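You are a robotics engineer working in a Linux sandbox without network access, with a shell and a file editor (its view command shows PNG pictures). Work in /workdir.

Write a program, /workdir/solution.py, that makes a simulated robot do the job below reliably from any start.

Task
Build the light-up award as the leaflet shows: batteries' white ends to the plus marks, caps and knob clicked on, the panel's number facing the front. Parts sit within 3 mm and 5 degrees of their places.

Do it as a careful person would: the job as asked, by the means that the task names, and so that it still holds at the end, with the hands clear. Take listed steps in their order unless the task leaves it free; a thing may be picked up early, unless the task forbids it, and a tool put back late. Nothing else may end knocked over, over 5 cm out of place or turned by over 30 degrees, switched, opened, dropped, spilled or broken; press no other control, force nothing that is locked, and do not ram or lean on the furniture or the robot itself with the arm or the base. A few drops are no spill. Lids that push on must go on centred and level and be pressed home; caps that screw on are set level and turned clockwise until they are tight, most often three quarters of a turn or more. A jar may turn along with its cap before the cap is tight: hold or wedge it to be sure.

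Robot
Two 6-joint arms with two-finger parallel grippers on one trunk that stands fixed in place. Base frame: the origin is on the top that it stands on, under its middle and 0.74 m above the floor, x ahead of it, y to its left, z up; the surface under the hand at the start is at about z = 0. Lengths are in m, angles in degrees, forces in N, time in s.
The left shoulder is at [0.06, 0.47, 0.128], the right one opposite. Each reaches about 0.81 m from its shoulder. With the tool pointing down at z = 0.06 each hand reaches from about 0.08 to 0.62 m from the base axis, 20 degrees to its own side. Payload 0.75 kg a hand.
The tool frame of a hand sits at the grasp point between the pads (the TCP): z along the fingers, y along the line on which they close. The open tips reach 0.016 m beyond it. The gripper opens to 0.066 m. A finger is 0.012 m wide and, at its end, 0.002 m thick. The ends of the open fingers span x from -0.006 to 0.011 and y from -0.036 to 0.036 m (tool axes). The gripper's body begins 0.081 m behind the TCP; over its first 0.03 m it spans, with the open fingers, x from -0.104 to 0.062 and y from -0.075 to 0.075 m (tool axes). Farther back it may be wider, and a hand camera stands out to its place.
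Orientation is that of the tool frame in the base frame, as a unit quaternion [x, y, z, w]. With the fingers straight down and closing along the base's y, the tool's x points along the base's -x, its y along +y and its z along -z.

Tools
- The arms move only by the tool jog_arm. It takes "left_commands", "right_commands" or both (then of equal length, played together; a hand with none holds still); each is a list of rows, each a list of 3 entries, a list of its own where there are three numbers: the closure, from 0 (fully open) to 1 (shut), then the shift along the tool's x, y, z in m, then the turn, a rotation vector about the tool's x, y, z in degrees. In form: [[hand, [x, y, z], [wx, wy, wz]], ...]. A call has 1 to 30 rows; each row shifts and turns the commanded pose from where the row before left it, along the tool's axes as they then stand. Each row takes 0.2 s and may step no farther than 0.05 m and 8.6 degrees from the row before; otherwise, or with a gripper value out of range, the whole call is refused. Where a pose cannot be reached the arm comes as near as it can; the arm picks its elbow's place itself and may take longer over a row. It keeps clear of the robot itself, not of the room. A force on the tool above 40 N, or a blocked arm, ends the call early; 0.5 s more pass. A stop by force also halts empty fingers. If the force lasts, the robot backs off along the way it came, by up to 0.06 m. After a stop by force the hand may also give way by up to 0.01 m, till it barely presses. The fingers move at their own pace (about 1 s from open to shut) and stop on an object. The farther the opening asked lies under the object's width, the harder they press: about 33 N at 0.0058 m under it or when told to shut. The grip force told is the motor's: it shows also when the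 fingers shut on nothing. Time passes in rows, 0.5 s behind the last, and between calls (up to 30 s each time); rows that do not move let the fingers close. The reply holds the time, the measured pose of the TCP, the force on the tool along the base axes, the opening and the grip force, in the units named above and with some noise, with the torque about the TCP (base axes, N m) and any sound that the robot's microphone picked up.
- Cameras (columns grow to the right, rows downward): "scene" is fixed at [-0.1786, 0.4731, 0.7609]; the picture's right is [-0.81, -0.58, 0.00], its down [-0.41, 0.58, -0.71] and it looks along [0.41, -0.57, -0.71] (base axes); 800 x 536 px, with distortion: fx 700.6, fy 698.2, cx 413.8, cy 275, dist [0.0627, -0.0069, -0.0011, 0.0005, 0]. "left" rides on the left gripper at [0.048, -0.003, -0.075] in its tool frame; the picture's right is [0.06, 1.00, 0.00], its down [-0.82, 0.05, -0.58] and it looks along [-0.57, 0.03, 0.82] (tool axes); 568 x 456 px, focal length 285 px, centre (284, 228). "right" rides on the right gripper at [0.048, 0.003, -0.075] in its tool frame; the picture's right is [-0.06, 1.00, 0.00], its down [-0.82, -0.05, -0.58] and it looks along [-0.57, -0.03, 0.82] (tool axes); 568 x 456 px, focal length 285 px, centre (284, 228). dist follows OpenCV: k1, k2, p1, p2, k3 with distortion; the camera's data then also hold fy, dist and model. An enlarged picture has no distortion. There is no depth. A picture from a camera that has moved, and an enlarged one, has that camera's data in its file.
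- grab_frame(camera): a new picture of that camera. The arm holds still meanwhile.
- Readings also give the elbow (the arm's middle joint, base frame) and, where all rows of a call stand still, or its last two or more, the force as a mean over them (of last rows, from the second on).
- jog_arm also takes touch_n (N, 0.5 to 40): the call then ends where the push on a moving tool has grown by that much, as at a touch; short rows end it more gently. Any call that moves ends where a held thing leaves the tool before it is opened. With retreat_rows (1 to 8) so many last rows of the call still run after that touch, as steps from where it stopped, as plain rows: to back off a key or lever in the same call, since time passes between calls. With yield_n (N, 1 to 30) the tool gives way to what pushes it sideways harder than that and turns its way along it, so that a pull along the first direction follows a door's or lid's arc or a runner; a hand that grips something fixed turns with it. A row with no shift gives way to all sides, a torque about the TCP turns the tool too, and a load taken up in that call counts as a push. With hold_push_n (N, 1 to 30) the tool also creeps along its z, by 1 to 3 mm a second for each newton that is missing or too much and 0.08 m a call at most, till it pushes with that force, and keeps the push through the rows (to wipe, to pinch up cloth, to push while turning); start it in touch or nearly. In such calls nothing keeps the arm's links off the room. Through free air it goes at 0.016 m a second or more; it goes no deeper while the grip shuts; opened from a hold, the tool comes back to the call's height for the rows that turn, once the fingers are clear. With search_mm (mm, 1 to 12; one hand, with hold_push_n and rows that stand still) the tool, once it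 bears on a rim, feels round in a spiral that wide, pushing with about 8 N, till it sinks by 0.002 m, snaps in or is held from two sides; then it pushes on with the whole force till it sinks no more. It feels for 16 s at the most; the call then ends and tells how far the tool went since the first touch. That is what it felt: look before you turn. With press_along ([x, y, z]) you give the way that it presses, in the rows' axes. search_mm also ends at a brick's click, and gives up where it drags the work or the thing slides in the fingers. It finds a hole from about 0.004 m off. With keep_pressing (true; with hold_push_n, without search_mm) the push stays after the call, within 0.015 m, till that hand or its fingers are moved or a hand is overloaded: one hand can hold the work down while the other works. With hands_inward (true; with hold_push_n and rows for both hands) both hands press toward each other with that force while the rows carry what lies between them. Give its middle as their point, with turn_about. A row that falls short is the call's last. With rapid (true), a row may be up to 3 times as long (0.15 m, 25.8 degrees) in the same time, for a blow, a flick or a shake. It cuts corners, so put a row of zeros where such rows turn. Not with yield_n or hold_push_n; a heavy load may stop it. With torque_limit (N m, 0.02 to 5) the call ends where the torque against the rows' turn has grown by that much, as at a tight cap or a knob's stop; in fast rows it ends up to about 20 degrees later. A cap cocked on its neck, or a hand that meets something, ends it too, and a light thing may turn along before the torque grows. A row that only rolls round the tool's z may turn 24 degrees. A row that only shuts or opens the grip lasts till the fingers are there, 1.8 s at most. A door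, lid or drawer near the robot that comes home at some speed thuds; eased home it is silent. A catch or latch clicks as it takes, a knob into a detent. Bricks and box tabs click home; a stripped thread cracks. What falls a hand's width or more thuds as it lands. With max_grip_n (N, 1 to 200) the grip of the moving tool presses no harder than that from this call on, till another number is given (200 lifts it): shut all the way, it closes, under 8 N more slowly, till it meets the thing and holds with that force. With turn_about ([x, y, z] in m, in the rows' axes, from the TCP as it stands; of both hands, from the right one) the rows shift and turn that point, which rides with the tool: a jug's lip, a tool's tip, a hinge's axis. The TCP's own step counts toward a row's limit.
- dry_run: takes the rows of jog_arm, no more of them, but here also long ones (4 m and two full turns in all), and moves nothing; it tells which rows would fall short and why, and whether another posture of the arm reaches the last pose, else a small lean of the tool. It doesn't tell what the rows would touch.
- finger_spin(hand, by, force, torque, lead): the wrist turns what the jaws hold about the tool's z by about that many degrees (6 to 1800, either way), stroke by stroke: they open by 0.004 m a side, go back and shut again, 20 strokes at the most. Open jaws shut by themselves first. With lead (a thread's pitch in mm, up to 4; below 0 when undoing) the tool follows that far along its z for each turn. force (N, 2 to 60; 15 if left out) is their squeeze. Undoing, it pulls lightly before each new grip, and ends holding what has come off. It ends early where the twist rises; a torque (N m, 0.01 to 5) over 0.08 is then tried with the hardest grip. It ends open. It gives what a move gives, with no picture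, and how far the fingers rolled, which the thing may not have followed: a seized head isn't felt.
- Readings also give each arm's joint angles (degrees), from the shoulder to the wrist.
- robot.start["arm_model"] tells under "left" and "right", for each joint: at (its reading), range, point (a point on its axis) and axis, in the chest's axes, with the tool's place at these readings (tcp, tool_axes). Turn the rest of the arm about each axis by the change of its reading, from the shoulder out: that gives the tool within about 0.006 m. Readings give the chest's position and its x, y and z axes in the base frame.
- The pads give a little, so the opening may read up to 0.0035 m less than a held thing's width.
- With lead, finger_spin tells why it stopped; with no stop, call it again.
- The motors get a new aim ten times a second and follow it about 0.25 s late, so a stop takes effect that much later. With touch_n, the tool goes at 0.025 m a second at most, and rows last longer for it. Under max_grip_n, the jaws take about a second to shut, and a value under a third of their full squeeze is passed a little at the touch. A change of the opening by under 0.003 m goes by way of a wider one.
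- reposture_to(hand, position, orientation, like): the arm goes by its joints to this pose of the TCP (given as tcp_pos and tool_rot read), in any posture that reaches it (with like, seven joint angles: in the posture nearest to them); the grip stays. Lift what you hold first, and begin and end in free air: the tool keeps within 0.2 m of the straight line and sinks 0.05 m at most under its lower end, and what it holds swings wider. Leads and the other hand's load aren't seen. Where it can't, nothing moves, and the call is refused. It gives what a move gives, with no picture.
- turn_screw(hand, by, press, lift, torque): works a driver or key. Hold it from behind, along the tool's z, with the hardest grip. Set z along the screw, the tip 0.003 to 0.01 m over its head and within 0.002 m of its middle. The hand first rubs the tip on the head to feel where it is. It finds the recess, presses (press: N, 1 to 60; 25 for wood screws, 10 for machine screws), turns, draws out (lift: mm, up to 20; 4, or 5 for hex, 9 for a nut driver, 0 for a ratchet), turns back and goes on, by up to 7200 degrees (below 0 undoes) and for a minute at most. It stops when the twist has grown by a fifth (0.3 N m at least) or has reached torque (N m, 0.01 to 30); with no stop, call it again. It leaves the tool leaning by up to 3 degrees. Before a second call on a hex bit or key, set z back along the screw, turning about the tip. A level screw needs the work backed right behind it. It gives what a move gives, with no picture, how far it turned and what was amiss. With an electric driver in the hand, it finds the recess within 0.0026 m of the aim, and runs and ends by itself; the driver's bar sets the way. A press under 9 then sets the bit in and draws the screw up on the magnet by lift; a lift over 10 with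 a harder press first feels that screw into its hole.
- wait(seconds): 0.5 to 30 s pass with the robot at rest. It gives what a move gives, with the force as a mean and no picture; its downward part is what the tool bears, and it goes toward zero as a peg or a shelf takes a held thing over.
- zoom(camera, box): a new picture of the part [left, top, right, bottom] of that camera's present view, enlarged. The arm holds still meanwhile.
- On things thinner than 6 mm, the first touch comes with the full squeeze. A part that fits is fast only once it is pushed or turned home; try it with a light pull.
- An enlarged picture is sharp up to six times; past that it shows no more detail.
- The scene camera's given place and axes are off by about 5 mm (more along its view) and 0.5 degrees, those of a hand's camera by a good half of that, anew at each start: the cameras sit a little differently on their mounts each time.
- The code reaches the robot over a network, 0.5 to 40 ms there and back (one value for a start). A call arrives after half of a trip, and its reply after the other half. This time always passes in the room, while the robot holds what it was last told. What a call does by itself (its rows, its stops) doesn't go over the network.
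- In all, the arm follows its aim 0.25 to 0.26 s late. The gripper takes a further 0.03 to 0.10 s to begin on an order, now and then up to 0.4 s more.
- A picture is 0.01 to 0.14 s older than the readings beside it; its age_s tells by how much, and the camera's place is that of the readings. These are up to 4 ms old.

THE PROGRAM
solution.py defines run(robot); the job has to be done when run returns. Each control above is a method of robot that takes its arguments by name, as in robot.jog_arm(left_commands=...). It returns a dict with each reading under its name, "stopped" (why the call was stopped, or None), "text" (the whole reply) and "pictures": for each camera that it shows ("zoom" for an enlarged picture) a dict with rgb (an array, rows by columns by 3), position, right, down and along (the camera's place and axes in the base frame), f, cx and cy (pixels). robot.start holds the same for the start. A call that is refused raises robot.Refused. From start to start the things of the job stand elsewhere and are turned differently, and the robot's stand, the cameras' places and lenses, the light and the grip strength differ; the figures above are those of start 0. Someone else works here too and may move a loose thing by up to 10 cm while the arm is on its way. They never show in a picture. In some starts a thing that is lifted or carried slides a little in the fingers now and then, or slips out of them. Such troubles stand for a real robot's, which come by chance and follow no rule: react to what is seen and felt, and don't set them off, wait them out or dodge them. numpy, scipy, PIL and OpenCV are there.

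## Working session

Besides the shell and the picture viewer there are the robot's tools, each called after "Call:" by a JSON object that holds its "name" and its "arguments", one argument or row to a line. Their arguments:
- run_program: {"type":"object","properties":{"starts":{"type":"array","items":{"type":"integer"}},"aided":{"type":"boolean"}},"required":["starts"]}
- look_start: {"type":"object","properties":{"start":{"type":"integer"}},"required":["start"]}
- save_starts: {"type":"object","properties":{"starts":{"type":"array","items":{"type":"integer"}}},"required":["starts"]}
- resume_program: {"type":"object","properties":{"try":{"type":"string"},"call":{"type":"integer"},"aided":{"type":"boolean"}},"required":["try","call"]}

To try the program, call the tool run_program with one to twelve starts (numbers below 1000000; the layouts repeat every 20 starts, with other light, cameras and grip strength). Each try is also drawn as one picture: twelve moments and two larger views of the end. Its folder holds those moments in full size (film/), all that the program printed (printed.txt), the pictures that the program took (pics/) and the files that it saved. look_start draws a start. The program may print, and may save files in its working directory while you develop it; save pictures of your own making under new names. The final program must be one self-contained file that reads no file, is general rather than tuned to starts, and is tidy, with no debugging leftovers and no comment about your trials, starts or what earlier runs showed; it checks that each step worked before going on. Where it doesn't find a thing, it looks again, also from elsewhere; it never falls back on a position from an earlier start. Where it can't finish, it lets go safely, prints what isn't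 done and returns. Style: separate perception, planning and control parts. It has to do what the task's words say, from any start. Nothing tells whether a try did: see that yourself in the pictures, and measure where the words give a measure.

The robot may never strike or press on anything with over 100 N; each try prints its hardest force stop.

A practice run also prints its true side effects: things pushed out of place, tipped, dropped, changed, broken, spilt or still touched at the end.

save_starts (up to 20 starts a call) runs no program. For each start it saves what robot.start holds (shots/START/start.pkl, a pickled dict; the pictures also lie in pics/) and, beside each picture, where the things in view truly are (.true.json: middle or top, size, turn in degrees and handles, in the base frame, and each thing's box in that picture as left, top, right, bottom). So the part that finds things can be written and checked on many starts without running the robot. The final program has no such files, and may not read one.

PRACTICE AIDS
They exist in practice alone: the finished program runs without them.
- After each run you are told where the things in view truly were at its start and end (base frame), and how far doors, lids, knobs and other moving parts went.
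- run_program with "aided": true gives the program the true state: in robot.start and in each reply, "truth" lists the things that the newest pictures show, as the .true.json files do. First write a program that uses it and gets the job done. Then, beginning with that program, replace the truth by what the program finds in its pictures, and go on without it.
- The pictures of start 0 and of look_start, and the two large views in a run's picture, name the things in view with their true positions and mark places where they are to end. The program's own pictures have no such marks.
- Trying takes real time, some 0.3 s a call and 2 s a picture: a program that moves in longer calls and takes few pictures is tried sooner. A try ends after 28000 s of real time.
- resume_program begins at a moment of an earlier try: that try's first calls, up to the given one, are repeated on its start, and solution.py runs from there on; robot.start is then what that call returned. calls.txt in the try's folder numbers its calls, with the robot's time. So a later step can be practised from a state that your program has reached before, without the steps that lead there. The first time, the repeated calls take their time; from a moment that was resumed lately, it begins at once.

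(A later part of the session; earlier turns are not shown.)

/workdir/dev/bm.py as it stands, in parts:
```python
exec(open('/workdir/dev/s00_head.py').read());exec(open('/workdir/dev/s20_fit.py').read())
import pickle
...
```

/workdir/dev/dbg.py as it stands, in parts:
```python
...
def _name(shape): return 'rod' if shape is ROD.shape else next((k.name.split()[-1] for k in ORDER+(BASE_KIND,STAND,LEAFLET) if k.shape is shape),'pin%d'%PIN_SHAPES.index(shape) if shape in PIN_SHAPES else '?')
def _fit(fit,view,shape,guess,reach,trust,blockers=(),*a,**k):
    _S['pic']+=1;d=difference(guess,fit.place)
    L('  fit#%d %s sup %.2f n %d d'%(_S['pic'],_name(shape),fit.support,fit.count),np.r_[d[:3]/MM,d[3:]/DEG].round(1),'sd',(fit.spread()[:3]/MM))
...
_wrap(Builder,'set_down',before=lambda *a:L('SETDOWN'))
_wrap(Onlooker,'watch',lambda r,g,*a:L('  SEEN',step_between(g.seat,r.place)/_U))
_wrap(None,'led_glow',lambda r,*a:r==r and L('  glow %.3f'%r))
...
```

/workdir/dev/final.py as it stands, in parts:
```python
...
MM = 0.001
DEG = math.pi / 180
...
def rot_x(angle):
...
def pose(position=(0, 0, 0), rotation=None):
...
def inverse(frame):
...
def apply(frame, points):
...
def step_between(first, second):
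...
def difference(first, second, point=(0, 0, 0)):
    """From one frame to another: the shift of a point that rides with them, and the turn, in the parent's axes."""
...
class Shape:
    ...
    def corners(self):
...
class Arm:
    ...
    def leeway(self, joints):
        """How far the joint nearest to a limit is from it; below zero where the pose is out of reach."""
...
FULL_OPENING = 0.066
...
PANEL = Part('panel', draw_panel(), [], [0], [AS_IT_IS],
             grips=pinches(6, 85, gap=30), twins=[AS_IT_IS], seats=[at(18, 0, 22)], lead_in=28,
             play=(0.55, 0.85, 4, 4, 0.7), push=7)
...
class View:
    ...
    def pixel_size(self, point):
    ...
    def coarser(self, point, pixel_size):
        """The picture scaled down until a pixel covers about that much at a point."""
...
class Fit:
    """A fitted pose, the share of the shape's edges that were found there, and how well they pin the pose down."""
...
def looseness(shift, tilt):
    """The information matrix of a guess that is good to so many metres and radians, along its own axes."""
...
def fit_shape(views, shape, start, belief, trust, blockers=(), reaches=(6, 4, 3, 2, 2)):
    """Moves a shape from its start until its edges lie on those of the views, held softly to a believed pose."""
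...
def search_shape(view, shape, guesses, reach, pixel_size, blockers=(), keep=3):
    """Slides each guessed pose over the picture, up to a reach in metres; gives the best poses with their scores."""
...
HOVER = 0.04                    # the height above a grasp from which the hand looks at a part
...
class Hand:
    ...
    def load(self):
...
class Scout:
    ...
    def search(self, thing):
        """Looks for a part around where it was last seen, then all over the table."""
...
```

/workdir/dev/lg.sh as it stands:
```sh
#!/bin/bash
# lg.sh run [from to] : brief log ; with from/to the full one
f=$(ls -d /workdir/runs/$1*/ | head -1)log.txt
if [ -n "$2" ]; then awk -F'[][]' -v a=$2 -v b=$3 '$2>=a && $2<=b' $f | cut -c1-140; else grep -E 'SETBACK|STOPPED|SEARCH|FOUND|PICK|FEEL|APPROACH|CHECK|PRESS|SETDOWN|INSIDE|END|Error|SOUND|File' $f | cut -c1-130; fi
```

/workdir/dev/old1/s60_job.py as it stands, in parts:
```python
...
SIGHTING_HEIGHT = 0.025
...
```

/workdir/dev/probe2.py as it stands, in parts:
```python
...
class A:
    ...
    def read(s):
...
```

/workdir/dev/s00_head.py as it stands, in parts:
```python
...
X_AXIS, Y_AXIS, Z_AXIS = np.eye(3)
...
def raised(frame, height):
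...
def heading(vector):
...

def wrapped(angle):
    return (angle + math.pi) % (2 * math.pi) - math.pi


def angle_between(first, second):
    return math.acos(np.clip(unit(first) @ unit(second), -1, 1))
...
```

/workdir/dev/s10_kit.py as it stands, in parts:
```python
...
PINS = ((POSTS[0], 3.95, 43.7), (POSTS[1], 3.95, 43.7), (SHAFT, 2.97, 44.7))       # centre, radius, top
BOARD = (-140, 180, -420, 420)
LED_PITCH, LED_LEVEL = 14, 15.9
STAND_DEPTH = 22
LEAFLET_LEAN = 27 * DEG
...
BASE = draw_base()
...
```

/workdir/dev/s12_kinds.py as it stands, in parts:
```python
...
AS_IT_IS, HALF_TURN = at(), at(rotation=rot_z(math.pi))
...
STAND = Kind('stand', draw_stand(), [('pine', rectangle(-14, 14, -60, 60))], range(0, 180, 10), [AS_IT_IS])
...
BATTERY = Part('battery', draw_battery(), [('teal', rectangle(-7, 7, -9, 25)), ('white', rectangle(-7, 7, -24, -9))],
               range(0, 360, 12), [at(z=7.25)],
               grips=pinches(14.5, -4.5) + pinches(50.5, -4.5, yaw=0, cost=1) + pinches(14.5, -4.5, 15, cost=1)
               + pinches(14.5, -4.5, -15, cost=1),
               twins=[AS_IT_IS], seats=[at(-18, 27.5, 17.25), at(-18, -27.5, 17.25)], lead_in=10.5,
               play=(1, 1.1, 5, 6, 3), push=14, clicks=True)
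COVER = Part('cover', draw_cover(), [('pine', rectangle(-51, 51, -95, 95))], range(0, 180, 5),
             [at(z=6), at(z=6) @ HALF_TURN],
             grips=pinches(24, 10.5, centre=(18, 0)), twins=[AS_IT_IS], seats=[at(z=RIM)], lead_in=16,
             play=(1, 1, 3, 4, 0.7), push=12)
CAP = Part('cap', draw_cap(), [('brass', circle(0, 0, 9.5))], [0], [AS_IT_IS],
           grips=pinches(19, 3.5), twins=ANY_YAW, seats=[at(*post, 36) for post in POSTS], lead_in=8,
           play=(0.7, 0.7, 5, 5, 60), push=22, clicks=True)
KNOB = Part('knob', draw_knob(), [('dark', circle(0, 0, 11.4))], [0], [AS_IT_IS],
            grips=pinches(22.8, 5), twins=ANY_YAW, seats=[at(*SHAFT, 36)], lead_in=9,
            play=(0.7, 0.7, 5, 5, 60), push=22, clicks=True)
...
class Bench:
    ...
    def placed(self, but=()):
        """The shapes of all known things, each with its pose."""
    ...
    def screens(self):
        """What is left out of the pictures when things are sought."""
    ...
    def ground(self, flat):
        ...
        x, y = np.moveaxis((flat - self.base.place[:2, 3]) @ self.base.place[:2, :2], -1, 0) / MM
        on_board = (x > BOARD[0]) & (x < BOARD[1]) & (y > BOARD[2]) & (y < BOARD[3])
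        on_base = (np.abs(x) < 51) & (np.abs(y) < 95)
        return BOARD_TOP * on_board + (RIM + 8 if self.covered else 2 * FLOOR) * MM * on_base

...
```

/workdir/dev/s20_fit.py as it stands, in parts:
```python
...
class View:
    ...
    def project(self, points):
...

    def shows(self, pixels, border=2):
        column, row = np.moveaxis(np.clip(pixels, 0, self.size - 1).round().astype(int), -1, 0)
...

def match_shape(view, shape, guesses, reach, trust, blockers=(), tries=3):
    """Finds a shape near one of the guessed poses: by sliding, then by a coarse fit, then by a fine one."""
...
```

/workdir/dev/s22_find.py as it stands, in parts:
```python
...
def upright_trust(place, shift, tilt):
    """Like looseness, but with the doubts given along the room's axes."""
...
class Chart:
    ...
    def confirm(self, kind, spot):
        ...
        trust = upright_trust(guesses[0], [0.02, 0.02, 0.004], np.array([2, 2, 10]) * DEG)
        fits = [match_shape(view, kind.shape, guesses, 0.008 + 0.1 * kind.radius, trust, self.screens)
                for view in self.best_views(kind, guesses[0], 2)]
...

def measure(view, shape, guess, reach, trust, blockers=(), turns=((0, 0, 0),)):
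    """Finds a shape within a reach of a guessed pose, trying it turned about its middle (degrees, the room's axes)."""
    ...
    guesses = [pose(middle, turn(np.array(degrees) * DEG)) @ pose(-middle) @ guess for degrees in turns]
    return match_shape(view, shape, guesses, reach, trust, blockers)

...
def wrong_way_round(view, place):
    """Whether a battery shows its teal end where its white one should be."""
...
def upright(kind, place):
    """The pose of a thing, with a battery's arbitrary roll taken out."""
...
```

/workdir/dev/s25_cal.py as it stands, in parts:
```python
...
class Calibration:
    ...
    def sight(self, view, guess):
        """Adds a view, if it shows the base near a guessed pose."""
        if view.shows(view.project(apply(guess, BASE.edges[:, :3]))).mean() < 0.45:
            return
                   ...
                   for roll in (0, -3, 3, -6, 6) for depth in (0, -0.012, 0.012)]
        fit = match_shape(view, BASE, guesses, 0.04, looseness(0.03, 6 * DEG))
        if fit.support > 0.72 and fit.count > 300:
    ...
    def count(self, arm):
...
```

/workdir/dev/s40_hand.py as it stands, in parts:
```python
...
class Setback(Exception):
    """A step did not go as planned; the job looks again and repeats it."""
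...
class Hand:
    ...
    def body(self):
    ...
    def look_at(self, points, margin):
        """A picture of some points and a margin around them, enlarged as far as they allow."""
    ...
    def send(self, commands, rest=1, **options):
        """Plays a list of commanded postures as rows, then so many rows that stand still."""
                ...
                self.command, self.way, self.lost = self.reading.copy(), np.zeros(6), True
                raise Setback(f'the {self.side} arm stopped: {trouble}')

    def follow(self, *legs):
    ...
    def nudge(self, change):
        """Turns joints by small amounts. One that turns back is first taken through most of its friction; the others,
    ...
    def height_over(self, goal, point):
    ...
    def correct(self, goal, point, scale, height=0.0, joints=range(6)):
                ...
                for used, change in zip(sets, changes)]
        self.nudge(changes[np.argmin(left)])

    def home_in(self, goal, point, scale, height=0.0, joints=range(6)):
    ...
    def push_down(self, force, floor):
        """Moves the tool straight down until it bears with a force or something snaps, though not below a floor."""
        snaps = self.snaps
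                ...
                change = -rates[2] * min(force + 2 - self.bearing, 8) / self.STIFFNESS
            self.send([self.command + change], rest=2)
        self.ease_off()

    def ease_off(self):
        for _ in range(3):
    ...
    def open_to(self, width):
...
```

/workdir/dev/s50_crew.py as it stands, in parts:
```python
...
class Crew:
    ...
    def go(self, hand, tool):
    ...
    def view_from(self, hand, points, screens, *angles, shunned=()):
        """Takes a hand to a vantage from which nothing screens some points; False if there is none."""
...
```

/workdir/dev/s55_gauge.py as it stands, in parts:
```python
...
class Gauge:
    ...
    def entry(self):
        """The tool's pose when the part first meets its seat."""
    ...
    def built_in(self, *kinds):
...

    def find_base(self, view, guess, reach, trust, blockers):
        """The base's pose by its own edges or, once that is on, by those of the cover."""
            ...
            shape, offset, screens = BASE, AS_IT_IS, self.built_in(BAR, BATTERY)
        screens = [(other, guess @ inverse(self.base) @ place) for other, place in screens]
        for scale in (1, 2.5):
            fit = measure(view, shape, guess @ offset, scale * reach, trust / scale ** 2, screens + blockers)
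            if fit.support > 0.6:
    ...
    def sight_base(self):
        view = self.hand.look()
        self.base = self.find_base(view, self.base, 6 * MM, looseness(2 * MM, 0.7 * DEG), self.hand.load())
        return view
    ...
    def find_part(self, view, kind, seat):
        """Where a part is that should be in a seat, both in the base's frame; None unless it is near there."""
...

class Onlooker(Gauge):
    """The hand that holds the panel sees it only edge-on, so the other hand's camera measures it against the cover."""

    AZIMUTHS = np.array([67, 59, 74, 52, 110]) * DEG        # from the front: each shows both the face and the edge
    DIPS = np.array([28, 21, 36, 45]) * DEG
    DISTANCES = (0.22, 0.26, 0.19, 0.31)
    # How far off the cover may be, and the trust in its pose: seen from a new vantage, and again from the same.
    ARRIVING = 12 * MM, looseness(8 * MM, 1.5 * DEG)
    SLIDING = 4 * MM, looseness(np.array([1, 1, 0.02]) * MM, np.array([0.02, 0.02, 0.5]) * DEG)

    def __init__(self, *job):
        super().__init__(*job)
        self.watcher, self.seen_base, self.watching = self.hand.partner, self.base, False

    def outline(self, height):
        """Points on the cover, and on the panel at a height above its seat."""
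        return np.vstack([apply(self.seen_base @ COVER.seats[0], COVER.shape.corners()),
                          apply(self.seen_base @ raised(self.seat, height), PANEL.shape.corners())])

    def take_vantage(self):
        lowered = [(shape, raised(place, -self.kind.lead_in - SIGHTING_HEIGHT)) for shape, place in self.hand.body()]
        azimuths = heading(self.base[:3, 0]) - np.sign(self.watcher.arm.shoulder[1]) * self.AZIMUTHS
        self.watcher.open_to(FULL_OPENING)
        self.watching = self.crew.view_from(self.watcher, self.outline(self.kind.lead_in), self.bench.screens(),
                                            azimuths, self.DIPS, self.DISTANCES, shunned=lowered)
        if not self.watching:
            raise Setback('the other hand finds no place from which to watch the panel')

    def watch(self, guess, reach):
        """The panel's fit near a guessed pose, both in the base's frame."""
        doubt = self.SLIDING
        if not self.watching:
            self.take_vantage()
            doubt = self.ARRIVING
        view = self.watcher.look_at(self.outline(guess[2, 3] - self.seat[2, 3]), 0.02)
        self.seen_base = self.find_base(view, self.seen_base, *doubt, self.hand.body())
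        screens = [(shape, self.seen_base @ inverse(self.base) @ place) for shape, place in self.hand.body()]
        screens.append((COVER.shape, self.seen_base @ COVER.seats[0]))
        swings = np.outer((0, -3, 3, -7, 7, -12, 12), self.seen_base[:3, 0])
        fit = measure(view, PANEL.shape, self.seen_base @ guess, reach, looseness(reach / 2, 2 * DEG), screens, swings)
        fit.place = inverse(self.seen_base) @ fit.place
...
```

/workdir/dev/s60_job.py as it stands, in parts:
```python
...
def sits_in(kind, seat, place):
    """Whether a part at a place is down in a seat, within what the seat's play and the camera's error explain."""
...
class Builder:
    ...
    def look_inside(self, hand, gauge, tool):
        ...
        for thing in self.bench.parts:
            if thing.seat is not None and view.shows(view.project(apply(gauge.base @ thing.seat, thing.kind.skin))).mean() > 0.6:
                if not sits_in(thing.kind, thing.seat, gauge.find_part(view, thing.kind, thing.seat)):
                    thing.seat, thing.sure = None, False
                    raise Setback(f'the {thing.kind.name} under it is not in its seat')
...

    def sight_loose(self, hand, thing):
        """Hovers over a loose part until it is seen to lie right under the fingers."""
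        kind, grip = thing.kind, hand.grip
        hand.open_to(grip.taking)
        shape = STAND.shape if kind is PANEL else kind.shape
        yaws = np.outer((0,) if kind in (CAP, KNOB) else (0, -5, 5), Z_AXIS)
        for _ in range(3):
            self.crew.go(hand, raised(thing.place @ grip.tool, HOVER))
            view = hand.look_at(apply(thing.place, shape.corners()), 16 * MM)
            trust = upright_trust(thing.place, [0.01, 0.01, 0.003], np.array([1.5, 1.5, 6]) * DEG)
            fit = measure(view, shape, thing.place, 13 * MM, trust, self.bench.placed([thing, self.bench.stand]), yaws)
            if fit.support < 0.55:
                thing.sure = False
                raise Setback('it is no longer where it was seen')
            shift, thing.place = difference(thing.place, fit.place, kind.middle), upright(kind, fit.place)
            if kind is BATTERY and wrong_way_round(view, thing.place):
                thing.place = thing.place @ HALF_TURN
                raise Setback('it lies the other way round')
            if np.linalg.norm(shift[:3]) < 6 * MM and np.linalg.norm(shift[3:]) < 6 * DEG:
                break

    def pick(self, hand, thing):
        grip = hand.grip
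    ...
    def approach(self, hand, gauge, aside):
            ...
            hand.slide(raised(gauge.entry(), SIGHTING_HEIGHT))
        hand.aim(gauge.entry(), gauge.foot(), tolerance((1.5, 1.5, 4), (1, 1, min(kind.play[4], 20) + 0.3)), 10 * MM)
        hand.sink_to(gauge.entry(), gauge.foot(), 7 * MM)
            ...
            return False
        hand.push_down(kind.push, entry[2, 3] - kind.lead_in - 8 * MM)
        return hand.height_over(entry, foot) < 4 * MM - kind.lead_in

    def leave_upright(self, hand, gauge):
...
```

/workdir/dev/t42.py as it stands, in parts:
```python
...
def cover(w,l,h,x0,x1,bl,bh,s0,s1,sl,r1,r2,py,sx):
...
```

```bash
cd /workdir/dev && cat > t81.py <<'EOF'
exec(open('t80.py').read().split("if __name__")[0])
def match_multi(views, shape, guesses, reach, trust, tries=3):
    middle = apply(guesses[0], shape.corners().mean(axis=0))
    sizes=[max(0.4 * shape.spacing * MM, v.pixel_size(middle)) for v in views]
    coarse=[v.coarser(middle,s) for v,s in zip(views,sizes)]
    fits=[(fit_shape(coarse, shape, start, guess, trust), guess) for v,s in zip(views,sizes) for _, start, guess in search_shape(v, shape, guesses, reach, s, (), tries)]
    fit, guess = max(fits, key=lambda pair: pair[0].support)
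    fine = fit_shape([v.coarser(middle, s / 3) for v,s in zip(views,sizes)], shape, fit.place, guess, trust, (), (5, 3, 3))
    return Fit(fine.place, fit.support, fit.count, fine.information)
E=collections.defaultdict(list)
for run in ('027_start153','028_start151','029_start142','030_start149'):
    both={}
    for tag in('above','near'):
        V=views_of(run,tag);v0=list(V.values())[0];ref=v0.tool
        for v in V.values():
            v.riders=v.riders+[(s,inverse(v.camera)@p) for s,p in v.body]
            v.camera=ref@inverse(v.tool)@v.camera
        g=v0.guess;mid=apply(g,PANEL.middle)
        G=[pose(mid,rot_x(a*DEG))@pose(-mid)@g for a in (0,-3,3,-7,7,-12,12)];tr=looseness(7*MM,2*DEG)
        J=match_multi(list(V.values()),PANEL.shape,G,14*MM,tr)
        print(run,tag,'hold',step_between(g,J.place)/U,'sup %.2f'%J.support)
        for pair in [(a,) for a in V]+list(itertools.combinations(sorted(V),2)):
            for reach in (14*MM,):
                f=match_multi([V[a] for a in pair],PANEL.shape,G,reach,looseness(reach/2,2*DEG))
                E[pair].append(np.r_[difference(J.place,f.place,PANEL.foot)/U,f.support])
for p,e in E.items():
    e=np.array(e);print(p,'mean',e.mean(0),'maxabs',np.abs(e[:,:6]).max(0))
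EOF
time python t81.py
```

```text
027_start153 above hold [-1.11 -0.36  0.74 -0.13 -0.03 -0.05] sup 0.66
027_start153 near hold [-1.17 -0.38  0.65 -0.18  0.1  -0.02] sup 0.68
028_start151 above hold [-1.97 -1.32  0.54  0.14 -0.04 -0.13] sup 0.66
028_start151 near hold [-1.79 -1.11  0.38  0.22 -0.1  -0.1 ] sup 0.70
029_start142 above hold [-0.24 -0.17  0.59  0.6   0.32  0.23] sup 0.65
029_start142 near hold [-0.33 -0.22  0.42  0.56  0.37  0.2 ] sup 0.67
030_start149 above hold [-0.22 -3.95  3.63  0.91 -0.33  0.35] sup 0.67
030_start149 near hold [-0.1  -3.64  3.54  0.94 -0.21  0.39] sup 0.68
(30,) mean [-2.11 -0.97  0.89  0.08  0.06 -0.5   0.69] maxabs [8.99 5.3  3.22 2.17 2.58 2.84]
(45,) mean [-1.4  -1.28 -0.03 -0.45  0.61 -0.6   0.7 ] maxabs [6.35 5.42 1.21 1.49 1.79 2.04]
(62,) mean [-0.25 -0.42  0.18 -0.21  0.02 -0.2   0.73] maxabs [0.39 0.73 0.36 0.34 0.18 0.34]
(75,) mean [-0.4  -0.68  0.61 -0.34  0.13 -0.08  0.72] maxabs [0.59 1.42 0.81 0.55 0.37 0.19]
(88,) mean [-1.22 -3.82 -1.84 -0.91  0.1   0.84  0.63] maxabs [ 3.32 11.79 12.31  2.68  1.7   3.38]
(100,) mean [ 0.02 -0.2   0.22  0.41 -0.11  0.12  0.66] maxabs [0.18 2.74 0.91 4.83 0.37 0.18]
(115,) mean [ 0.94 -1.79 -4.06 -0.36 -0.26  0.45  0.66] maxabs [ 3.41  8.01 18.71  1.51  0.72  1.2 ]
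(30, 45) mean [-1.1  -0.83 -0.1  -0.39  0.69 -0.42  0.7 ] maxabs [5.42 3.34 0.22 1.53 2.46 1.04]
(30, 62) mean [-0.16 -0.25  0.18 -0.15  0.03 -0.24  0.69] maxabs [0.42 0.52 0.33 0.26 0.21 0.41]
(30, 75) mean [-0.25 -0.26  0.31 -0.2   0.16 -0.14  0.69] maxabs [0.55 0.64 0.59 0.33 0.45 0.21]
(30, 88) mean [-0.71 -0.37  0.3  -0.22  0.33  0.38  0.66] maxabs [3.65 1.53 0.75 0.54 0.53 3.39]
(30, 100) mean [ 0.04 -0.15  0.12 -0.04 -0.11 -0.01  0.66] maxabs [0.15 0.5  0.17 0.16 0.33 0.09]
(30, 115) mean [ 0.18 -0.03  0.03  0.   -0.1   0.09  0.66] maxabs [0.27 0.36 0.14 0.07 0.17 0.16]
(45, 62) mean [-0.63 -0.69  0.02 -0.23  0.24 -0.35  0.71] maxabs [3.5  2.8  0.87 1.18 2.12 0.98]
(45, 75) mean [-0.42 -0.6   0.03 -0.33  0.27 -0.16  0.7 ] maxabs [2.13 2.68 0.79 1.6  1.16 0.36]
(45, 88) mean [-0.1  -0.21 -0.01 -0.13  0.2  -0.1   0.66] maxabs [0.37 0.64 0.32 0.3  0.42 0.18]
(45, 100) mean [ 0.03 -0.17 -0.    0.05 -0.09 -0.03  0.67] maxabs [0.13 0.42 0.33 0.18 0.32 0.09]
(45, 115) mean [ 0.14 -0.01 -0.08  0.06 -0.06  0.05  0.68] maxabs [0.26 0.17 0.18 0.12 0.15 0.1 ]
(62, 75) mean [-0.17 -0.13  0.11 -0.3   0.15 -0.08  0.72] maxabs [0.6  1.24 0.8  0.38 0.33 0.2 ]
(62, 88) mean [-0.1   0.03 -0.08 -0.28  0.19 -0.04  0.68] maxabs [0.28 0.84 0.5  0.36 0.42 0.15]
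(62, 100) mean [-0.03 -0.02  0.   -0.04 -0.08 -0.01  0.69] maxabs [0.17 0.36 0.31 0.21 0.25 0.06]
(62, 115) mean [ 0.08  0.2  -0.11  0.03 -0.08  0.04  0.69] maxabs [0.23 0.34 0.22 0.09 0.16 0.08]
(75, 88) mean [-0.23 -0.03  0.25 -0.4   0.24  0.02  0.68] maxabs [0.51 1.85 1.04 0.59 0.45 0.13]
(75, 100) mean [-0.09  0.    0.19  0.   -0.04  0.05  0.69] maxabs [0.17 0.76 0.75 0.38 0.22 0.11]
(75, 115) mean [ 0.01  0.26 -0.06  0.07 -0.03  0.09  0.69] maxabs [0.08 0.65 0.33 0.18 0.14 0.13]
(88, 100) mean [-0.09  0.05  0.27  0.65 -0.01  0.1   0.65] maxabs [0.2  2.36 1.58 2.52 0.19 0.17]
(88, 115) mean [-0.09  0.1  -1.37  0.01  0.1   0.13  0.64] maxabs [ 0.7   0.68 10.49  1.08  0.48  0.21]
(100, 115) mean [-0.01  0.3  -0.32 -0.24 -0.19  0.13  0.66] maxabs [0.27 1.18 0.82 0.47 0.42 0.19]
real	1m1.208s
user	1m1.325s
sys	0m0.315s
```

```bash
cd /workdir/dev && for r in 026_start148 026_start155; do echo == $r; ./lg.sh $r | grep -nE -B2 -A4 'no hand' | head -30; grep -E '\] (at|cal) ' ../runs/$r/log.txt | tail -11; done; ls ../runs/026_start148; cat ../runs/026_start148/printed.txt
```

```text
== 026_start148
12-[198] APPROACH True left 1.8
13-[201] CHECK battery [ 0.47  0.04  1.31 -0.21  0.   -0.35]
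14:[201] SETBACK no hand can get at it
15-[201] SEARCH battery
16-[211] FOUND battery [536.89 146.21  22.25]
17-[211] PICK battery left STOP tilt 10 cost 4.0 [536.89 146.21  22.25]
18-[221] SETDOWN
[68] cal 14 rms 0.74 [358.43   4.17  15.  ]
[81] cal 19 rms 1.00 [358.81   3.01  15.  ]
[86] at leaflet [579.  42.   0.]
[86] at LED bar [190. 237.   7.]
[86] at battery [231. 139.  22.]
[86] at battery [539. 150.   7.]
[86] at cover [ 432. -310.   21.]
[86] at cap [282. -97.  15.]
[86] at cap [ 296. -238.   15.]
[86] at knob [ 296. -307.   15.]
[86] at panel [493. 254.  15.]
== 026_start155
8-[151] APPROACH True left -0.4
9-[154] CHECK battery [ 0.48  0.03 -0.15  1.15  0.    0.36]
10:[154] SETBACK no hand can get at it
11-[154] SEARCH battery
12-[164] FOUND battery [440.73 142.99   7.25]
13:[164] SETBACK no hand can get at it
14-[164] SEARCH battery
15-[174] FOUND battery [441.99 142.09   7.25]
16:[174] SETBACK no hand can get at it
17-[174] SEARCH battery
18-[185] FOUND battery [439.2  142.58  22.25]
19-[185] PICK battery left final tilt 0 cost 0.3 [439.2  142.58  22.25]
20-[218] FEEL True 8 [ 0.15 -0.41  3.1  -0.26 -0.27  0.25]
[68] cal 12 rms 0.84 [260.14  -4.3   15.  ]
[80] cal 17 rms 0.86 [259.33  -3.64  15.  ]
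[80] at leaflet [479.  79.   0.]
[80] at LED bar [358.  96.  15.]
[80] at battery [263. 229.  22.]
[80] at battery [445. 145.   7.]
[80] at cover [ 335. -178.   21.]
[80] at cap [ 200. -262.   15.]
[80] at cap [ 198. -212.   15.]
[80] at knob [ 203. -326.   15.]
[80] at panel [396. 246.  15.]
calls.txt
film
film.png
fits
hist.pkl
log.txt
pics
printed.txt
snap_111.pkl
snap_161.pkl
snap_201.pkl
snap_229.pkl
snap_267.pkl
snap_314.pkl
snap_353.pkl
snap_394.pkl
snap_431.pkl
snap_86.pkl
solution.py
While fitting the battery, no hand can get at it.
The award is built.
```

```bash
cd /workdir && ls shots | head -30; ls shots/8 shots/8/pics; python - <<'EOF'
import json,glob,numpy as np
for n in range(20):
    fs=glob.glob(f'/workdir/shots/{n}/pics/*.true.json')
    T={}
    for f in fs:
        d=json.load(open(f))
        L=d if isinstance(d,list) else d.get('things',d)
        for t in L: T[(t['name'],tuple(np.round(t.get('centre',t.get('middle',[0,0,0])),3)))]=t
    b=[t for (k,_),t in T.items() if k=='light kit board']
    if not b: print(n,'no board');continue
    bc=np.array(b[0]['centre'])
    print(n,b[0].get('size'),b[0]['yaw'],' | '.join('%s %s'%(k.split()[-1],((np.array(c)-[bc[0]-.02,bc[1],0])*1000).round().astype(int).tolist()) for (k,c),t in T.items() if k in('led bar','teal battery')))
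EOF
```

```text
0
1
10
11
12
13
14
15
16
17
18
19
2
3
4
5
6
7
8
9
shots/8:
pics
start.pkl

shots/8/pics:
000_left.json
000_left.png
000_left.true.json
000_right.json
000_right.png
000_right.true.json
000_scene.json
000_scene.png
000_scene.true.json
0 [0.84, 0.32, 0.037] -90.0 bar [92, -19, 23] | battery [94, 218, 22] | battery [-4, 266, 22]
1 [0.84, 0.32, 0.037] -90.0 bar [-73, 308, 23] | battery [-172, 213, 7] | battery [-177, -91, 7]
2 [0.84, 0.32, 0.037] -90.0 bar [41, 159, 23] | battery [148, 126, 22] | battery [-112, -113, 22]
3 [0.84, 0.32, 0.037] -90.0 bar [108, 65, 23] | battery [-123, -48, 22] | battery [-82, 259, 22]
4 [0.84, 0.32, 0.037] -90.0 bar [89, -79, 23] | battery [216, 279, 7] | battery [108, 91, 22]
5 no board
6 [0.84, 0.32, 0.037] -90.0 bar [217, 309, 7] | battery [-94, 13, 22] | battery [40, 274, 22]
7 [0.84, 0.32, 0.037] -90.0 bar [86, 172, 23] | battery [-30, 291, 22] | battery [169, 131, 22]
8 [0.84, 0.32, 0.037] -90.0 bar [-173, 238, 7] | battery [178, 143, 22] | battery [-126, 136, 22]
9 [0.84, 0.32, 0.037] -90.0 bar [70, 310, 23] | battery [-137, 146, 22] | battery [-202, 174, 7]
10 [0.84, 0.32, 0.037] -90.0 bar [65, 303, 23] | battery [119, 129, 22] | battery [-103, -41, 22]
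11 [0.84, 0.32, 0.037] -90.0 bar [-123, 274, 23] | battery [160, 52, 22] | battery [132, 120, 22]
12 [0.84, 0.32, 0.037] -90.0 bar [-164, 156, 7] | battery [125, 22, 22] | battery [89, -39, 22]
13 no board
14 [0.84, 0.32, 0.037] -90.0 bar [51, 296, 23] | battery [107, 131, 22] | battery [152, -38, 22]
15 [0.84, 0.32, 0.037] -90.0 bar [98, 99, 23] | battery [179, 150, 22] | battery [4, 232, 22]
16 [0.84, 0.32, 0.037] -90.0 bar [139, 17, 23] | battery [59, 333, 22] | battery [98, -93, 22]
17 [0.84, 0.32, 0.037] -90.0 bar [169, 295, 23] | battery [177, 188, 22] | battery [146, 10, 22]
18 [0.84, 0.32, 0.037] -90.0 bar [147, -4, 23] | battery [161, 150, 22] | battery [7, 317, 22]
19 [0.84, 0.32, 0.037] -90.0 bar [107, -24, 23] | battery [-83, -89, 22] | battery [-95, 163, 22]
```

```bash
cd /workdir/runs && python - <<'EOF'
import glob,re,collections
S=collections.defaultdict(list)
for f in sorted(glob.glob('02[4-6]_*/log.txt')):
    kind=None;snap=False
    for l in open(f):
        if 'INSTALL' in l: kind=l.split()[2]
        if 'FEEL' in l: snap=False
        if 'SOUND' in l: snap=True
        m=re.search(r'APPROACH (\w+) left (\S+)',l)
        if m and m.group(1)=='True': S[kind].append('%s%s'%(m.group(2),'*' if snap else ''))
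for k,v in S.items(): print(k,' '.join(sorted(v,key=lambda s:float(s.strip('*')))))
EOF
cd ../dev; ./lg.sh 026_start159 | head -20; grep -n -B6 -A3 'out of reach' ../runs/026_start159/log.txt | cut -c1-260
```

```text
LED -0.4 -0.3 -0.3 -0.2 -0.1 -0.1 -0.1 0.0 0.0 0.1 0.1 0.1 0.1 0.1 0.2 0.3 0.3 0.9 1.1 1.4 1.6 1.8 1.8 1.9 3.3
battery -0.6* -0.6* -0.5* -0.5* -0.5* -0.5* -0.4* -0.4* -0.4* -0.2* -0.2* -0.2* -0.1* -0.1* -0.1* -0.1* -0.1* -0.1* -0.1* -0.1* -0.1* -0.1* -0.1* -0.1* 0.0* 0.0* 0.0* 0.0* 0.1* 0.1* 0.1* 0.1* 0.1* 0.1* 0.1* 0.2* 0.2* 0.3* 0.3* 0.3* 0.5* 0.9* 1.6* 1.8* 1.9*
cover -1.1 -0.9 -0.9 -0.8 -0.8 -0.8 -0.8 -0.8 -0.8 -0.8 -0.7 -0.7 -0.6 -0.6 -0.6 -0.6 -0.5 -0.5 -0.5 -0.5 -0.3 1.5
cap -2.1* -1.7* -1.0* -0.8* -0.7* -0.7* -0.6* -0.4* -0.3* -0.2* -0.2* -0.2* -0.1* -0.1* -0.1* -0.1* -0.0* 0.0* 0.1* 0.1* 0.1* 0.1* 0.2* 0.2* 0.2* 0.3* 0.3* 0.3* 0.3* 0.4* 0.4* 0.4* 0.5* 0.5* 0.5* 0.6* 0.7* 0.7* 0.7* 0.8* 0.8* 0.9*
knob -0.2* 0.2* 0.4* 0.6* 0.7* 0.8* 0.8* 0.8* 0.9* 0.9* 0.9* 1.0* 1.1* 1.1* 1.2* 1.2* 1.2* 1.2* 1.5* 1.6* 1.6*
panel 0.0 -0.0 0.2 0.2 0.2 0.3 0.4 0.4 0.4 0.5 0.5 0.6 0.6 0.6 0.6 0.7 0.7 0.7 0.8 0.8 0.8 0.9 1.2
[86] PICK LED bar right final tilt 0 cost 0.4 [362.36 -20.35  15.  ]
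[92] SETBACK it is no longer where it was seen
[92] SEARCH LED bar
[103] FOUND LED bar [372.67  40.36  15.  ]
[103] PICK LED bar left final tilt 0 cost 0.3 [372.67  40.36  15.  ]
[151] FEEL True 24 [-0.61 -0.18  2.75 -0.12  0.34  0.08]
[156] APPROACH True left -0.4
[157] SETBACK the left arm stopped: row 1 (row 1: the arm can't take that pose from this posture; short by 0.0 m and 3.0 degrees)
[157] SEARCH LED bar
[169] FOUND LED bar [271.17   1.3   27.  ]
[169] PICK LED bar left final tilt 0 cost 0.4 [271.17   1.3   27.  ]
[173] CHECK LED bar [-0.24  0.73 -0.18  0.02 -0.46  0.03]
[173] PICK battery left final tilt 0 cost 0.3 [161.06 166.08  22.25]
[204] FEEL True 6 [-0.42  0.31  3.82  0.33 -0.32 -0.06]
[207] SOUND snap
[208] APPROACH True left 0.1
[211] CHECK battery [0.05 0.14 0.08 0.98 0.   0.12]
[211] PICK battery right final tilt 0 cost 0.3 [173.2  -88.4   22.25]
[248] FEEL True 10 [ 0.24  0.16  4.01  0.09 -0.19 -0.11]
[252] SOUND snap
140-[152]     l push_down [273.1  12.9  44.7] b 4.6 w 12.9 part [18.2  0.6  8.5]
141-[153]     l push_down [273.   13.   43.1] b 6.5 w 12.9 part [18.1  0.8  6.9]
142-[154]     l push_down [273.   12.9  42.6] b 9.9 w 12.9 part [18.2  0.7  6.3]
143-[155]     l push_down [272.9  13.1  41.8] b 13.7 w 12.9 part [18.1  0.9  5.5]
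144-[156]     l ease_off [272.9  13.1  41.9] b 3.1 w 12.9 part [18.1  1.   5.6]
145-[156] APPROACH True left -0.4
146:[157] NEWKEY left hand out of reach, approached as far as the arm can row 1 (row 1: the arm can't take that pose from this posture; short by 0.0 m and 3.0 degrees)
147-[157] SETBACK the left arm stopped: row 1 (row 1: the arm can't take that pose from this posture; short by 0.0 m and 3.0 degrees)
148-[157] INSTALL LED bar [18.  0.  6.] cpu 27
149-[157] SEARCH LED bar
```

```bash
cd /workdir/dev && cp -r /workdir/dev/s??_*.py old1/ 2>/dev/null; mkdir -p old2 && cp s??_*.py dbg.py old2/ && python - <<'EOF'
import re
def sub(f,a,b,n=1):
    s=open(f).read();assert s.count(a)>=1,(f,a);assert n is None or s.count(a)==n,(f,a,s.count(a));open(f,'w').write(s.replace(a,b))
# several views
s=open('s20_fit.py').read()
i=s.index('def match_shape');s=s[:i]+'''def match_shape(views, shape, guesses, reach, trust, blockers=()):
    """Finds a shape near one of the guessed poses: by sliding in each view, then by a coarse and a fine fit in all."""
    middle = apply(guesses[0], shape.corners().mean(axis=0))
    sized = [(view, max(0.4 * shape.spacing * MM, view.pixel_size(middle))) for view in views]
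    coarse, fine = ([view.coarser(middle, size / parts) for view, size in sized] for parts in (1, 3))
    fits = [(fit_shape(coarse, shape, start, guess, trust, blockers), guess) for view, size in sized
            for _, start, guess in search_shape(view, shape, guesses, reach, size, blockers)]
    fit, guess = max(fits, key=lambda pair: pair[0].support)
    if coarse == views:
        return fit
    finer = fit_shape(fine, shape, fit.place, guess, trust, blockers, (5, 3, 3))
    return Fit(finer.place, fit.support, fit.count, finer.information)
'''
open('s20_fit.py','w').write(s)
sub('s22_find.py','match_shape(view, kind.shape','match_shape([view], kind.shape')
sub('s22_find.py','def measure(view, shape','def measure(views, shape')
sub('s22_find.py','return match_shape(view, shape','return match_shape(views, shape')
sub('s25_cal.py','match_shape(view, BASE','match_shape([view], BASE')
for f in('s50_crew.py','s55_gauge.py','s60_job.py'): sub(f,'measure(view,','measure([view],',None)
sub('s20_fit.py','''    def shows(self, pixels''','''    def share_shown(self, points):
        return self.shows(self.project(points)).mean()

    def shows(self, pixels''')
sub('s25_cal.py','view.shows(view.project(apply(guess, BASE.edges[:, :3]))).mean()','view.share_shown(apply(guess, BASE.edges[:, :3]))')
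# onlooker
s=open('s55_gauge.py').read()
i=s.index('class Onlooker');s=s[:i]+'''class Onlooker(Gauge):
    """The hand that holds the panel sees it only edge-on, so the other hand's camera measures it against the cover.
    The panel's edges are faint, and it takes two vantages to tell its distance."""

    AZIMUTHS = np.array([[60, 52, 67, 45, 74], [108, 101, 115, 122, 130]]) * DEG       # from the front
    DIPS = np.array([28, 21, 36, 45]) * DEG
    DISTANCES = (0.22, 0.26, 0.19, 0.31)

    def __init__(self, *job):
        super().__init__(*job)
        self.watcher = self.hand.partner
        self.vantages = list(heading(self.base[:3, 0]) - np.sign(self.watcher.arm.shoulder[1]) * self.AZIMUTHS)

    def carrier(self):
        """The frame in which the panel is at rest."""
        return self.hand.tool if self.hand.held else self.base

    def outline(self, panel):
        return np.vstack([apply(self.base @ COVER.seats[0], COVER.shape.corners()),
                          apply(panel, PANEL.shape.corners())])

    def take_vantage(self, azimuths):
        lowered = [(shape, raised(place, -self.kind.lead_in - SIGHTING_HEIGHT)) for shape, place in self.hand.body()]
        points = self.outline(self.base @ raised(self.seat, self.kind.lead_in))
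        return self.crew.view_from(self.watcher, points, self.bench.screens(), azimuths, self.DIPS, self.DISTANCES,
                                   shunned=lowered)

    def picture(self, guess):
        """A view of the cover and of the panel near a guessed pose; guess and view are in the carrier's frame."""
        view = self.watcher.look_at(self.outline(self.carrier() @ guess), 0.02)
        seen_base = self.find_base(view, 12 * MM, looseness(8 * MM, 1.5 * DEG), self.hand.body())
        view.camera = self.base @ inverse(seen_base) @ view.camera
        view.riders += [(shape, inverse(view.camera) @ place)
                        for shape, place in self.hand.body() + self.built_in(COVER)]
        view.camera = inverse(self.carrier()) @ view.camera
        return view

    def watch(self, guess, reach):
        """The panel's pose in the carrier's frame, or None unless it is near a guess."""
        self.watcher.open_to(FULL_OPENING)
        views = [self.picture(guess) for azimuths in self.vantages if self.take_vantage(azimuths)]
        self.vantages.reverse()
        if not views:
            raise Setback('the other hand finds no place from which to watch the panel')
        swings = np.outer((0, -3, 3, -7, 7, -12, 12), guess[:3, 0])
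        fit = measure(views, PANEL.shape, guess, reach, looseness(reach / 2, 2 * DEG), turns=swings)
        return fit.place if fit.support > 0.45 else None

    def sight_held(self, reach):
        hold = self.watch(self.hand.hold, reach)
        if hold is None:
            raise Setback('the panel does not sit in the fingers as it should')
        self.hand.hold = hold

    def sight_from_above(self):
        self.sight_held(14 * MM)

    def sight_from_near(self):
        self.sight_held(4 * MM)

    def sight_part(self):
        return self.watch(self.seat, 14 * MM)
'''
open('s55_gauge.py','w').write(s)
sub('s55_gauge.py','def find_base(self, view, guess, reach, trust, blockers)','def find_base(self, view, reach, trust, blockers)')
sub('s55_gauge.py',"        screens = [(other, guess @ inverse(self.base) @ place) for other, place in screens]\n",'')
sub('s55_gauge.py','shape, guess @ offset, scale','shape, self.base @ offset, scale')
sub('s55_gauge.py','self.find_base(view, self.base, 6 * MM','self.find_base(view, 6 * MM')
# look inside
sub('s60_job.py','''            if thing.seat is not None and view.shows(view.project(apply(gauge.base @ thing.seat, thing.kind.skin))).mean() > 0.6:
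                if not sits_in(thing.kind, thing.seat, gauge.find_part(view, thing.kind, thing.seat)):
''','''            if thing.seat is not None and view.share_shown(apply(gauge.base @ thing.seat, thing.kind.skin)) > 0.6:
                if gauge.find_part(view, thing.kind, thing.seat) is None:
''')
# board edge
sub('s12_kinds.py','''        on_board = (x > BOARD[0]) & (x < BOARD[1]) & (y > BOARD[2]) & (y < BOARD[3])
''','''        on_board = (x > BOARD[0] - BRINK) & (x < BOARD[1] + BRINK) & (y > BOARD[2] - BRINK) & (y < BOARD[3] + BRINK)
''')
sub('s10_kit.py','''BOARD = (-140, 180, -420, 420)
''','''BOARD = (-140, 180, -420, 420)
BRINK = 12      # the middle of a thing that lies on the table is farther from the board than this
''')
# one look
s=open('s60_job.py').read()
i=s.index('    def sight_loose');j=s.index('    def pick(')
s=s[:i]+'''    def sight_loose(self, hand, thing):
        """Hovers over a loose part and measures where it lies."""
        kind, grip = thing.kind, hand.grip
        shape = STAND.shape if kind is PANEL else kind.shape
        hand.open_to(grip.taking)
        self.crew.go(hand, raised(thing.place @ grip.tool, HOVER))
        view = hand.look_at(apply(thing.place, shape.corners()), 16 * MM)
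        trust = upright_trust(thing.place, [0.01, 0.01, 0.003], np.array([1.5, 1.5, 6]) * DEG)
        yaws = np.outer((0,) if kind in (CAP, KNOB) else (0, -5, 5), Z_AXIS)
        fit = measure([view], shape, thing.place, 13 * MM, trust, self.bench.placed([thing, self.bench.stand]), yaws)
        if fit.support < 0.55:
            thing.sure = False
            raise Setback('it is no longer where it was seen')
        shift, thing.place = difference(thing.place, fit.place, kind.middle), upright(kind, fit.place)
        if kind is BATTERY and wrong_way_round(view, thing.place):
            thing.place = thing.place @ HALF_TURN
            raise Setback('it lies the other way round')
        if np.linalg.norm(shift[:3]) > 8 * MM or abs(shift[5]) > 8 * DEG:
            raise Setback('it does not lie quite where it was seen')

'''+s[j:]
open('s60_job.py','w').write(s)
sub('s60_job.py','''        hand.push_down(kind.push, entry[2, 3] - kind.lead_in - 8 * MM)
        return hand.height_over(entry, foot) < 4 * MM - kind.lead_in
''','''        snapped = hand.push_down(kind.push, entry[2, 3] - kind.lead_in - 8 * MM)
        return hand.height_over(entry, foot) + kind.lead_in < (4 if snapped else 2.5) * MM
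''')
sub('s60_job.py','(1, 1, min(kind.play[4], 20) + 0.3)','(1, 1, kind.play[4] + 0.3)')
sub('s12_kinds.py','5, 5, 60)','5, 5, 15)',2)
sub('s40_hand.py','''        """Moves the tool straight down until it bears with a force or something snaps, though not below a floor."""''',
'''        """Moves the tool straight down until it bears with a force, though not below a floor. True at a snap."""''')
sub('s40_hand.py','''            self.send([self.command + change], rest=2)
        self.ease_off()
''','''            self.send([self.command + change], rest=2)
        self.ease_off()
        return self.snaps > snaps
''')
sub('s40_hand.py','''        self.nudge(changes[np.argmin(left)])
''','''        least = min(self.arm.leeway(self.joints), -4 * DEG)
        barred = [self.arm.leeway(self.joints + change) < least for change in changes]
        self.nudge(changes[np.lexsort([left, barred])[0]])
''')
sub('s40_hand.py','''                raise Setback(f'the {self.side} arm stopped: {trouble}')
''','''            if trouble and commands:
                raise Setback(f'the {self.side} arm stopped: {trouble}')
''')
sub('s00_head.py','''def wrapped(angle):
    return (angle + math.pi) % (2 * math.pi) - math.pi


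''','')
# dbg
sub('dbg.py','''def _fit(fit,view,shape,guess,reach,trust,blockers=(),*a,**k):
    _S['pic']+=1;''','''def _fit(fit,views,*a,**k):
    for view in views: _fit1(fit,view,*a,**k)
def _fit1(fit,view,shape,guess,reach,trust,blockers=(),*a,**k):
    _S['pic']+=1;''')
sub('dbg.py',"L('  SEEN',step_between(g.seat,r.place)/_U)","L('  SEEN',r is not None and step_between(g.base@g.seat,g.carrier()@r)/_U)")
EOF
grep -n "wrapped\|match_shape\|measure(" s??_*.py | cut -c1-170; awk 'length>120{print FILENAME": "FNR}' s??_*.py; ./mk.sh; cat t32.py
```

```text
s20_fit.py:235:def match_shape(views, shape, guesses, reach, trust, blockers=()):
s22_find.py:133:        fits = [match_shape([view], kind.shape, guesses, 0.008 + 0.1 * kind.radius, trust, self.screens)
s22_find.py:152:def measure(views, shape, guess, reach, trust, blockers=(), turns=((0, 0, 0),)):
s22_find.py:156:    return match_shape(views, shape, guesses, reach, trust, blockers)
s25_cal.py:63:        fit = match_shape([view], BASE, guesses, 0.04, looseness(0.03, 6 * DEG))
s50_crew.py:152:            fit = measure([view], ROD.shape, bar.place, 12 * MM, looseness([0.01, 0.01, 0.003], 1 * DEG))
s55_gauge.py:15:        fit = measure([view], shape, view.tool @ hand.hold, reach * MM, trust, turns=np.outer(swings, view.tool[:3, 1]))
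s55_gauge.py:64:            fit = measure([view], shape, self.base @ offset, scale * reach, trust / scale ** 2, screens + blockers)
s55_gauge.py:80:        fit = measure([view], pin, self.base, 2.5 * MM, looseness(np.array([1, 1, 0.15]) * MM, 0.01 * DEG),
s55_gauge.py:88:        down, up = (measure([view], kind.shape, self.base @ raised(seat, height), 6 * MM, looseness(3 * MM, 3 * DEG),
s55_gauge.py:143:        fit = measure(views, PANEL.shape, guess, reach, looseness(reach / 2, 2 * DEG), turns=swings)
s60_job.py:115:        fit = measure([view], shape, thing.place, 13 * MM, trust, self.bench.placed([thing, self.bench.stand]), yaws)
2306 dev/final.py
exec(open('/workdir/dev/ld.py').read())
for f in('s32_grasp','s40_hand','s50_crew','s55_gauge'): exec(open(f'/workdir/dev/{f}.py').read())
import json,sys
class FR:
    def __init__(s,S): s.start=S
def bench_of(n):
    S=pickle.load(open(f'/workdir/shots/{n}/start.pkl','rb'))
    T={}
    for c in('scene','left','right'):
        j=json.load(open(f'/workdir/shots/{n}/pics/000_{c}.true.json'));j=j if isinstance(j,list) else j.get('things',j.get('truth'))
        for t in j: T[(t['name'],tuple(t['centre']))]=t
    T=list(T.values());c=([t['centre'] for t in T if t['name']=='light base']+[np.array(t['centre'])-[.135,.25,0] for t in T if t['name']=='engraved panel']+[np.array(t['centre'])-[.02,0,0] for t in T if t['name']=='light kit board'])[0];bd=[c[0]+.02,c[1],0];T.append(dict(name='light kit board',centre=bd,yaw=0))
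    L=dict(truth=T,base=pose([bd[0]-.02,bd[1],.015]));G=truth_guesses(L);b=Bench();b.base.place=L['base']
    b.leaflet.place=pose([bd[0]+.195,bd[1],0]);b.stand.place=shifted(b.base.place,[.135,.25,0]);b.parts[-1].place=b.stand.place
    for _,k,g in G:
        if k is LEAFLET: b.leaflet.place=g[0]
        for t in b.parts:
            if t.kind is k and t.place is None: t.place=g[0];break
    crew=Crew(FR(S),b)
    for h in crew.hands:
        h.follow=lambda *legs,h=h:setattr(h,'reading',legs[-1][-1]);h.open_to=lambda w,h=h:setattr(h,'width',w)
    return crew,b
def show(h): return '%s%s%d/%.1f'%('' if h.final else '*%d'%(h.grip.width*1e3),h.arm.side[0],round(angle_between((h.start@h.grip.tool)[:3,2],-Z_AXIS)/DEG),h.cost) if h else 'NONE'
if __name__=='__main__':
  for n in range(int(sys.argv[1]),20,2):
    try: crew,b=bench_of(n)
    except IndexError: print(n,'skip');continue
    print(n,end=': ');t0=time.time()
    for h in crew.hands: crew.park(h)
    for k in ORDER:
        for t,seat in zip(b.of_kind(k),k.seats):
            goal=b.base.place@seat
            if t.place is None: print('?',end=' | ');continue
            for fl in([AS_IT_IS,HALF_TURN] if k in(BATTERY,COVER) or t.place[2,2]<.7 else [AS_IT_IS]):
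                t.place=t.place@fl if t.place[2,2]>.7 else pose(apply(t.place,BAR.middle))@fl@pose(-apply(t.place,BAR.middle))@t.place
                h=plan_way({a:0 for a in crew.arms},b,t,goal);print(show(h),end=' ')
                if h:
                    hd=crew.hands[crew.arms.index(h.arm)];hd.width=h.grip.taking
                    try:
                        crew.park(hd.partner);crew.go(hd,raised(h.start@h.grip.tool,HOVER));hd.reading=hd.arm.solve(raised(h.start@h.grip.tool,HOVER if k is PANEL else .025));hd.held,hd.hold,hd.width=t,inverse(h.grip.tool),h.grip.width
                        crew.go(hd,raised(h.goal@h.grip.tool,.025+k.lead_in*h.final))
                        if k is PANEL:
                            o=Onlooker(crew,hd,k,seat);o.take_vantage();c=o.watcher.tool@o.watcher.arm.mount;r=apply(goal,[0,0,.07])-c[:3,3]
                            print('[az %.0f dip %.0f d %.2f]'%(heading(r)/DEG,-math.asin(unit(r)[2])/DEG,np.linalg.norm(r)),b.base.place[:2,3],end='')
                    except Setback as e: print('!!',e,end=' ')
                    hd.held=None;hd.width=h.grip.leaving
            print(end='| ');t.place=goal;t.seat=seat
    print('%.0fs'%(time.time()-t0),flush=True)
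```

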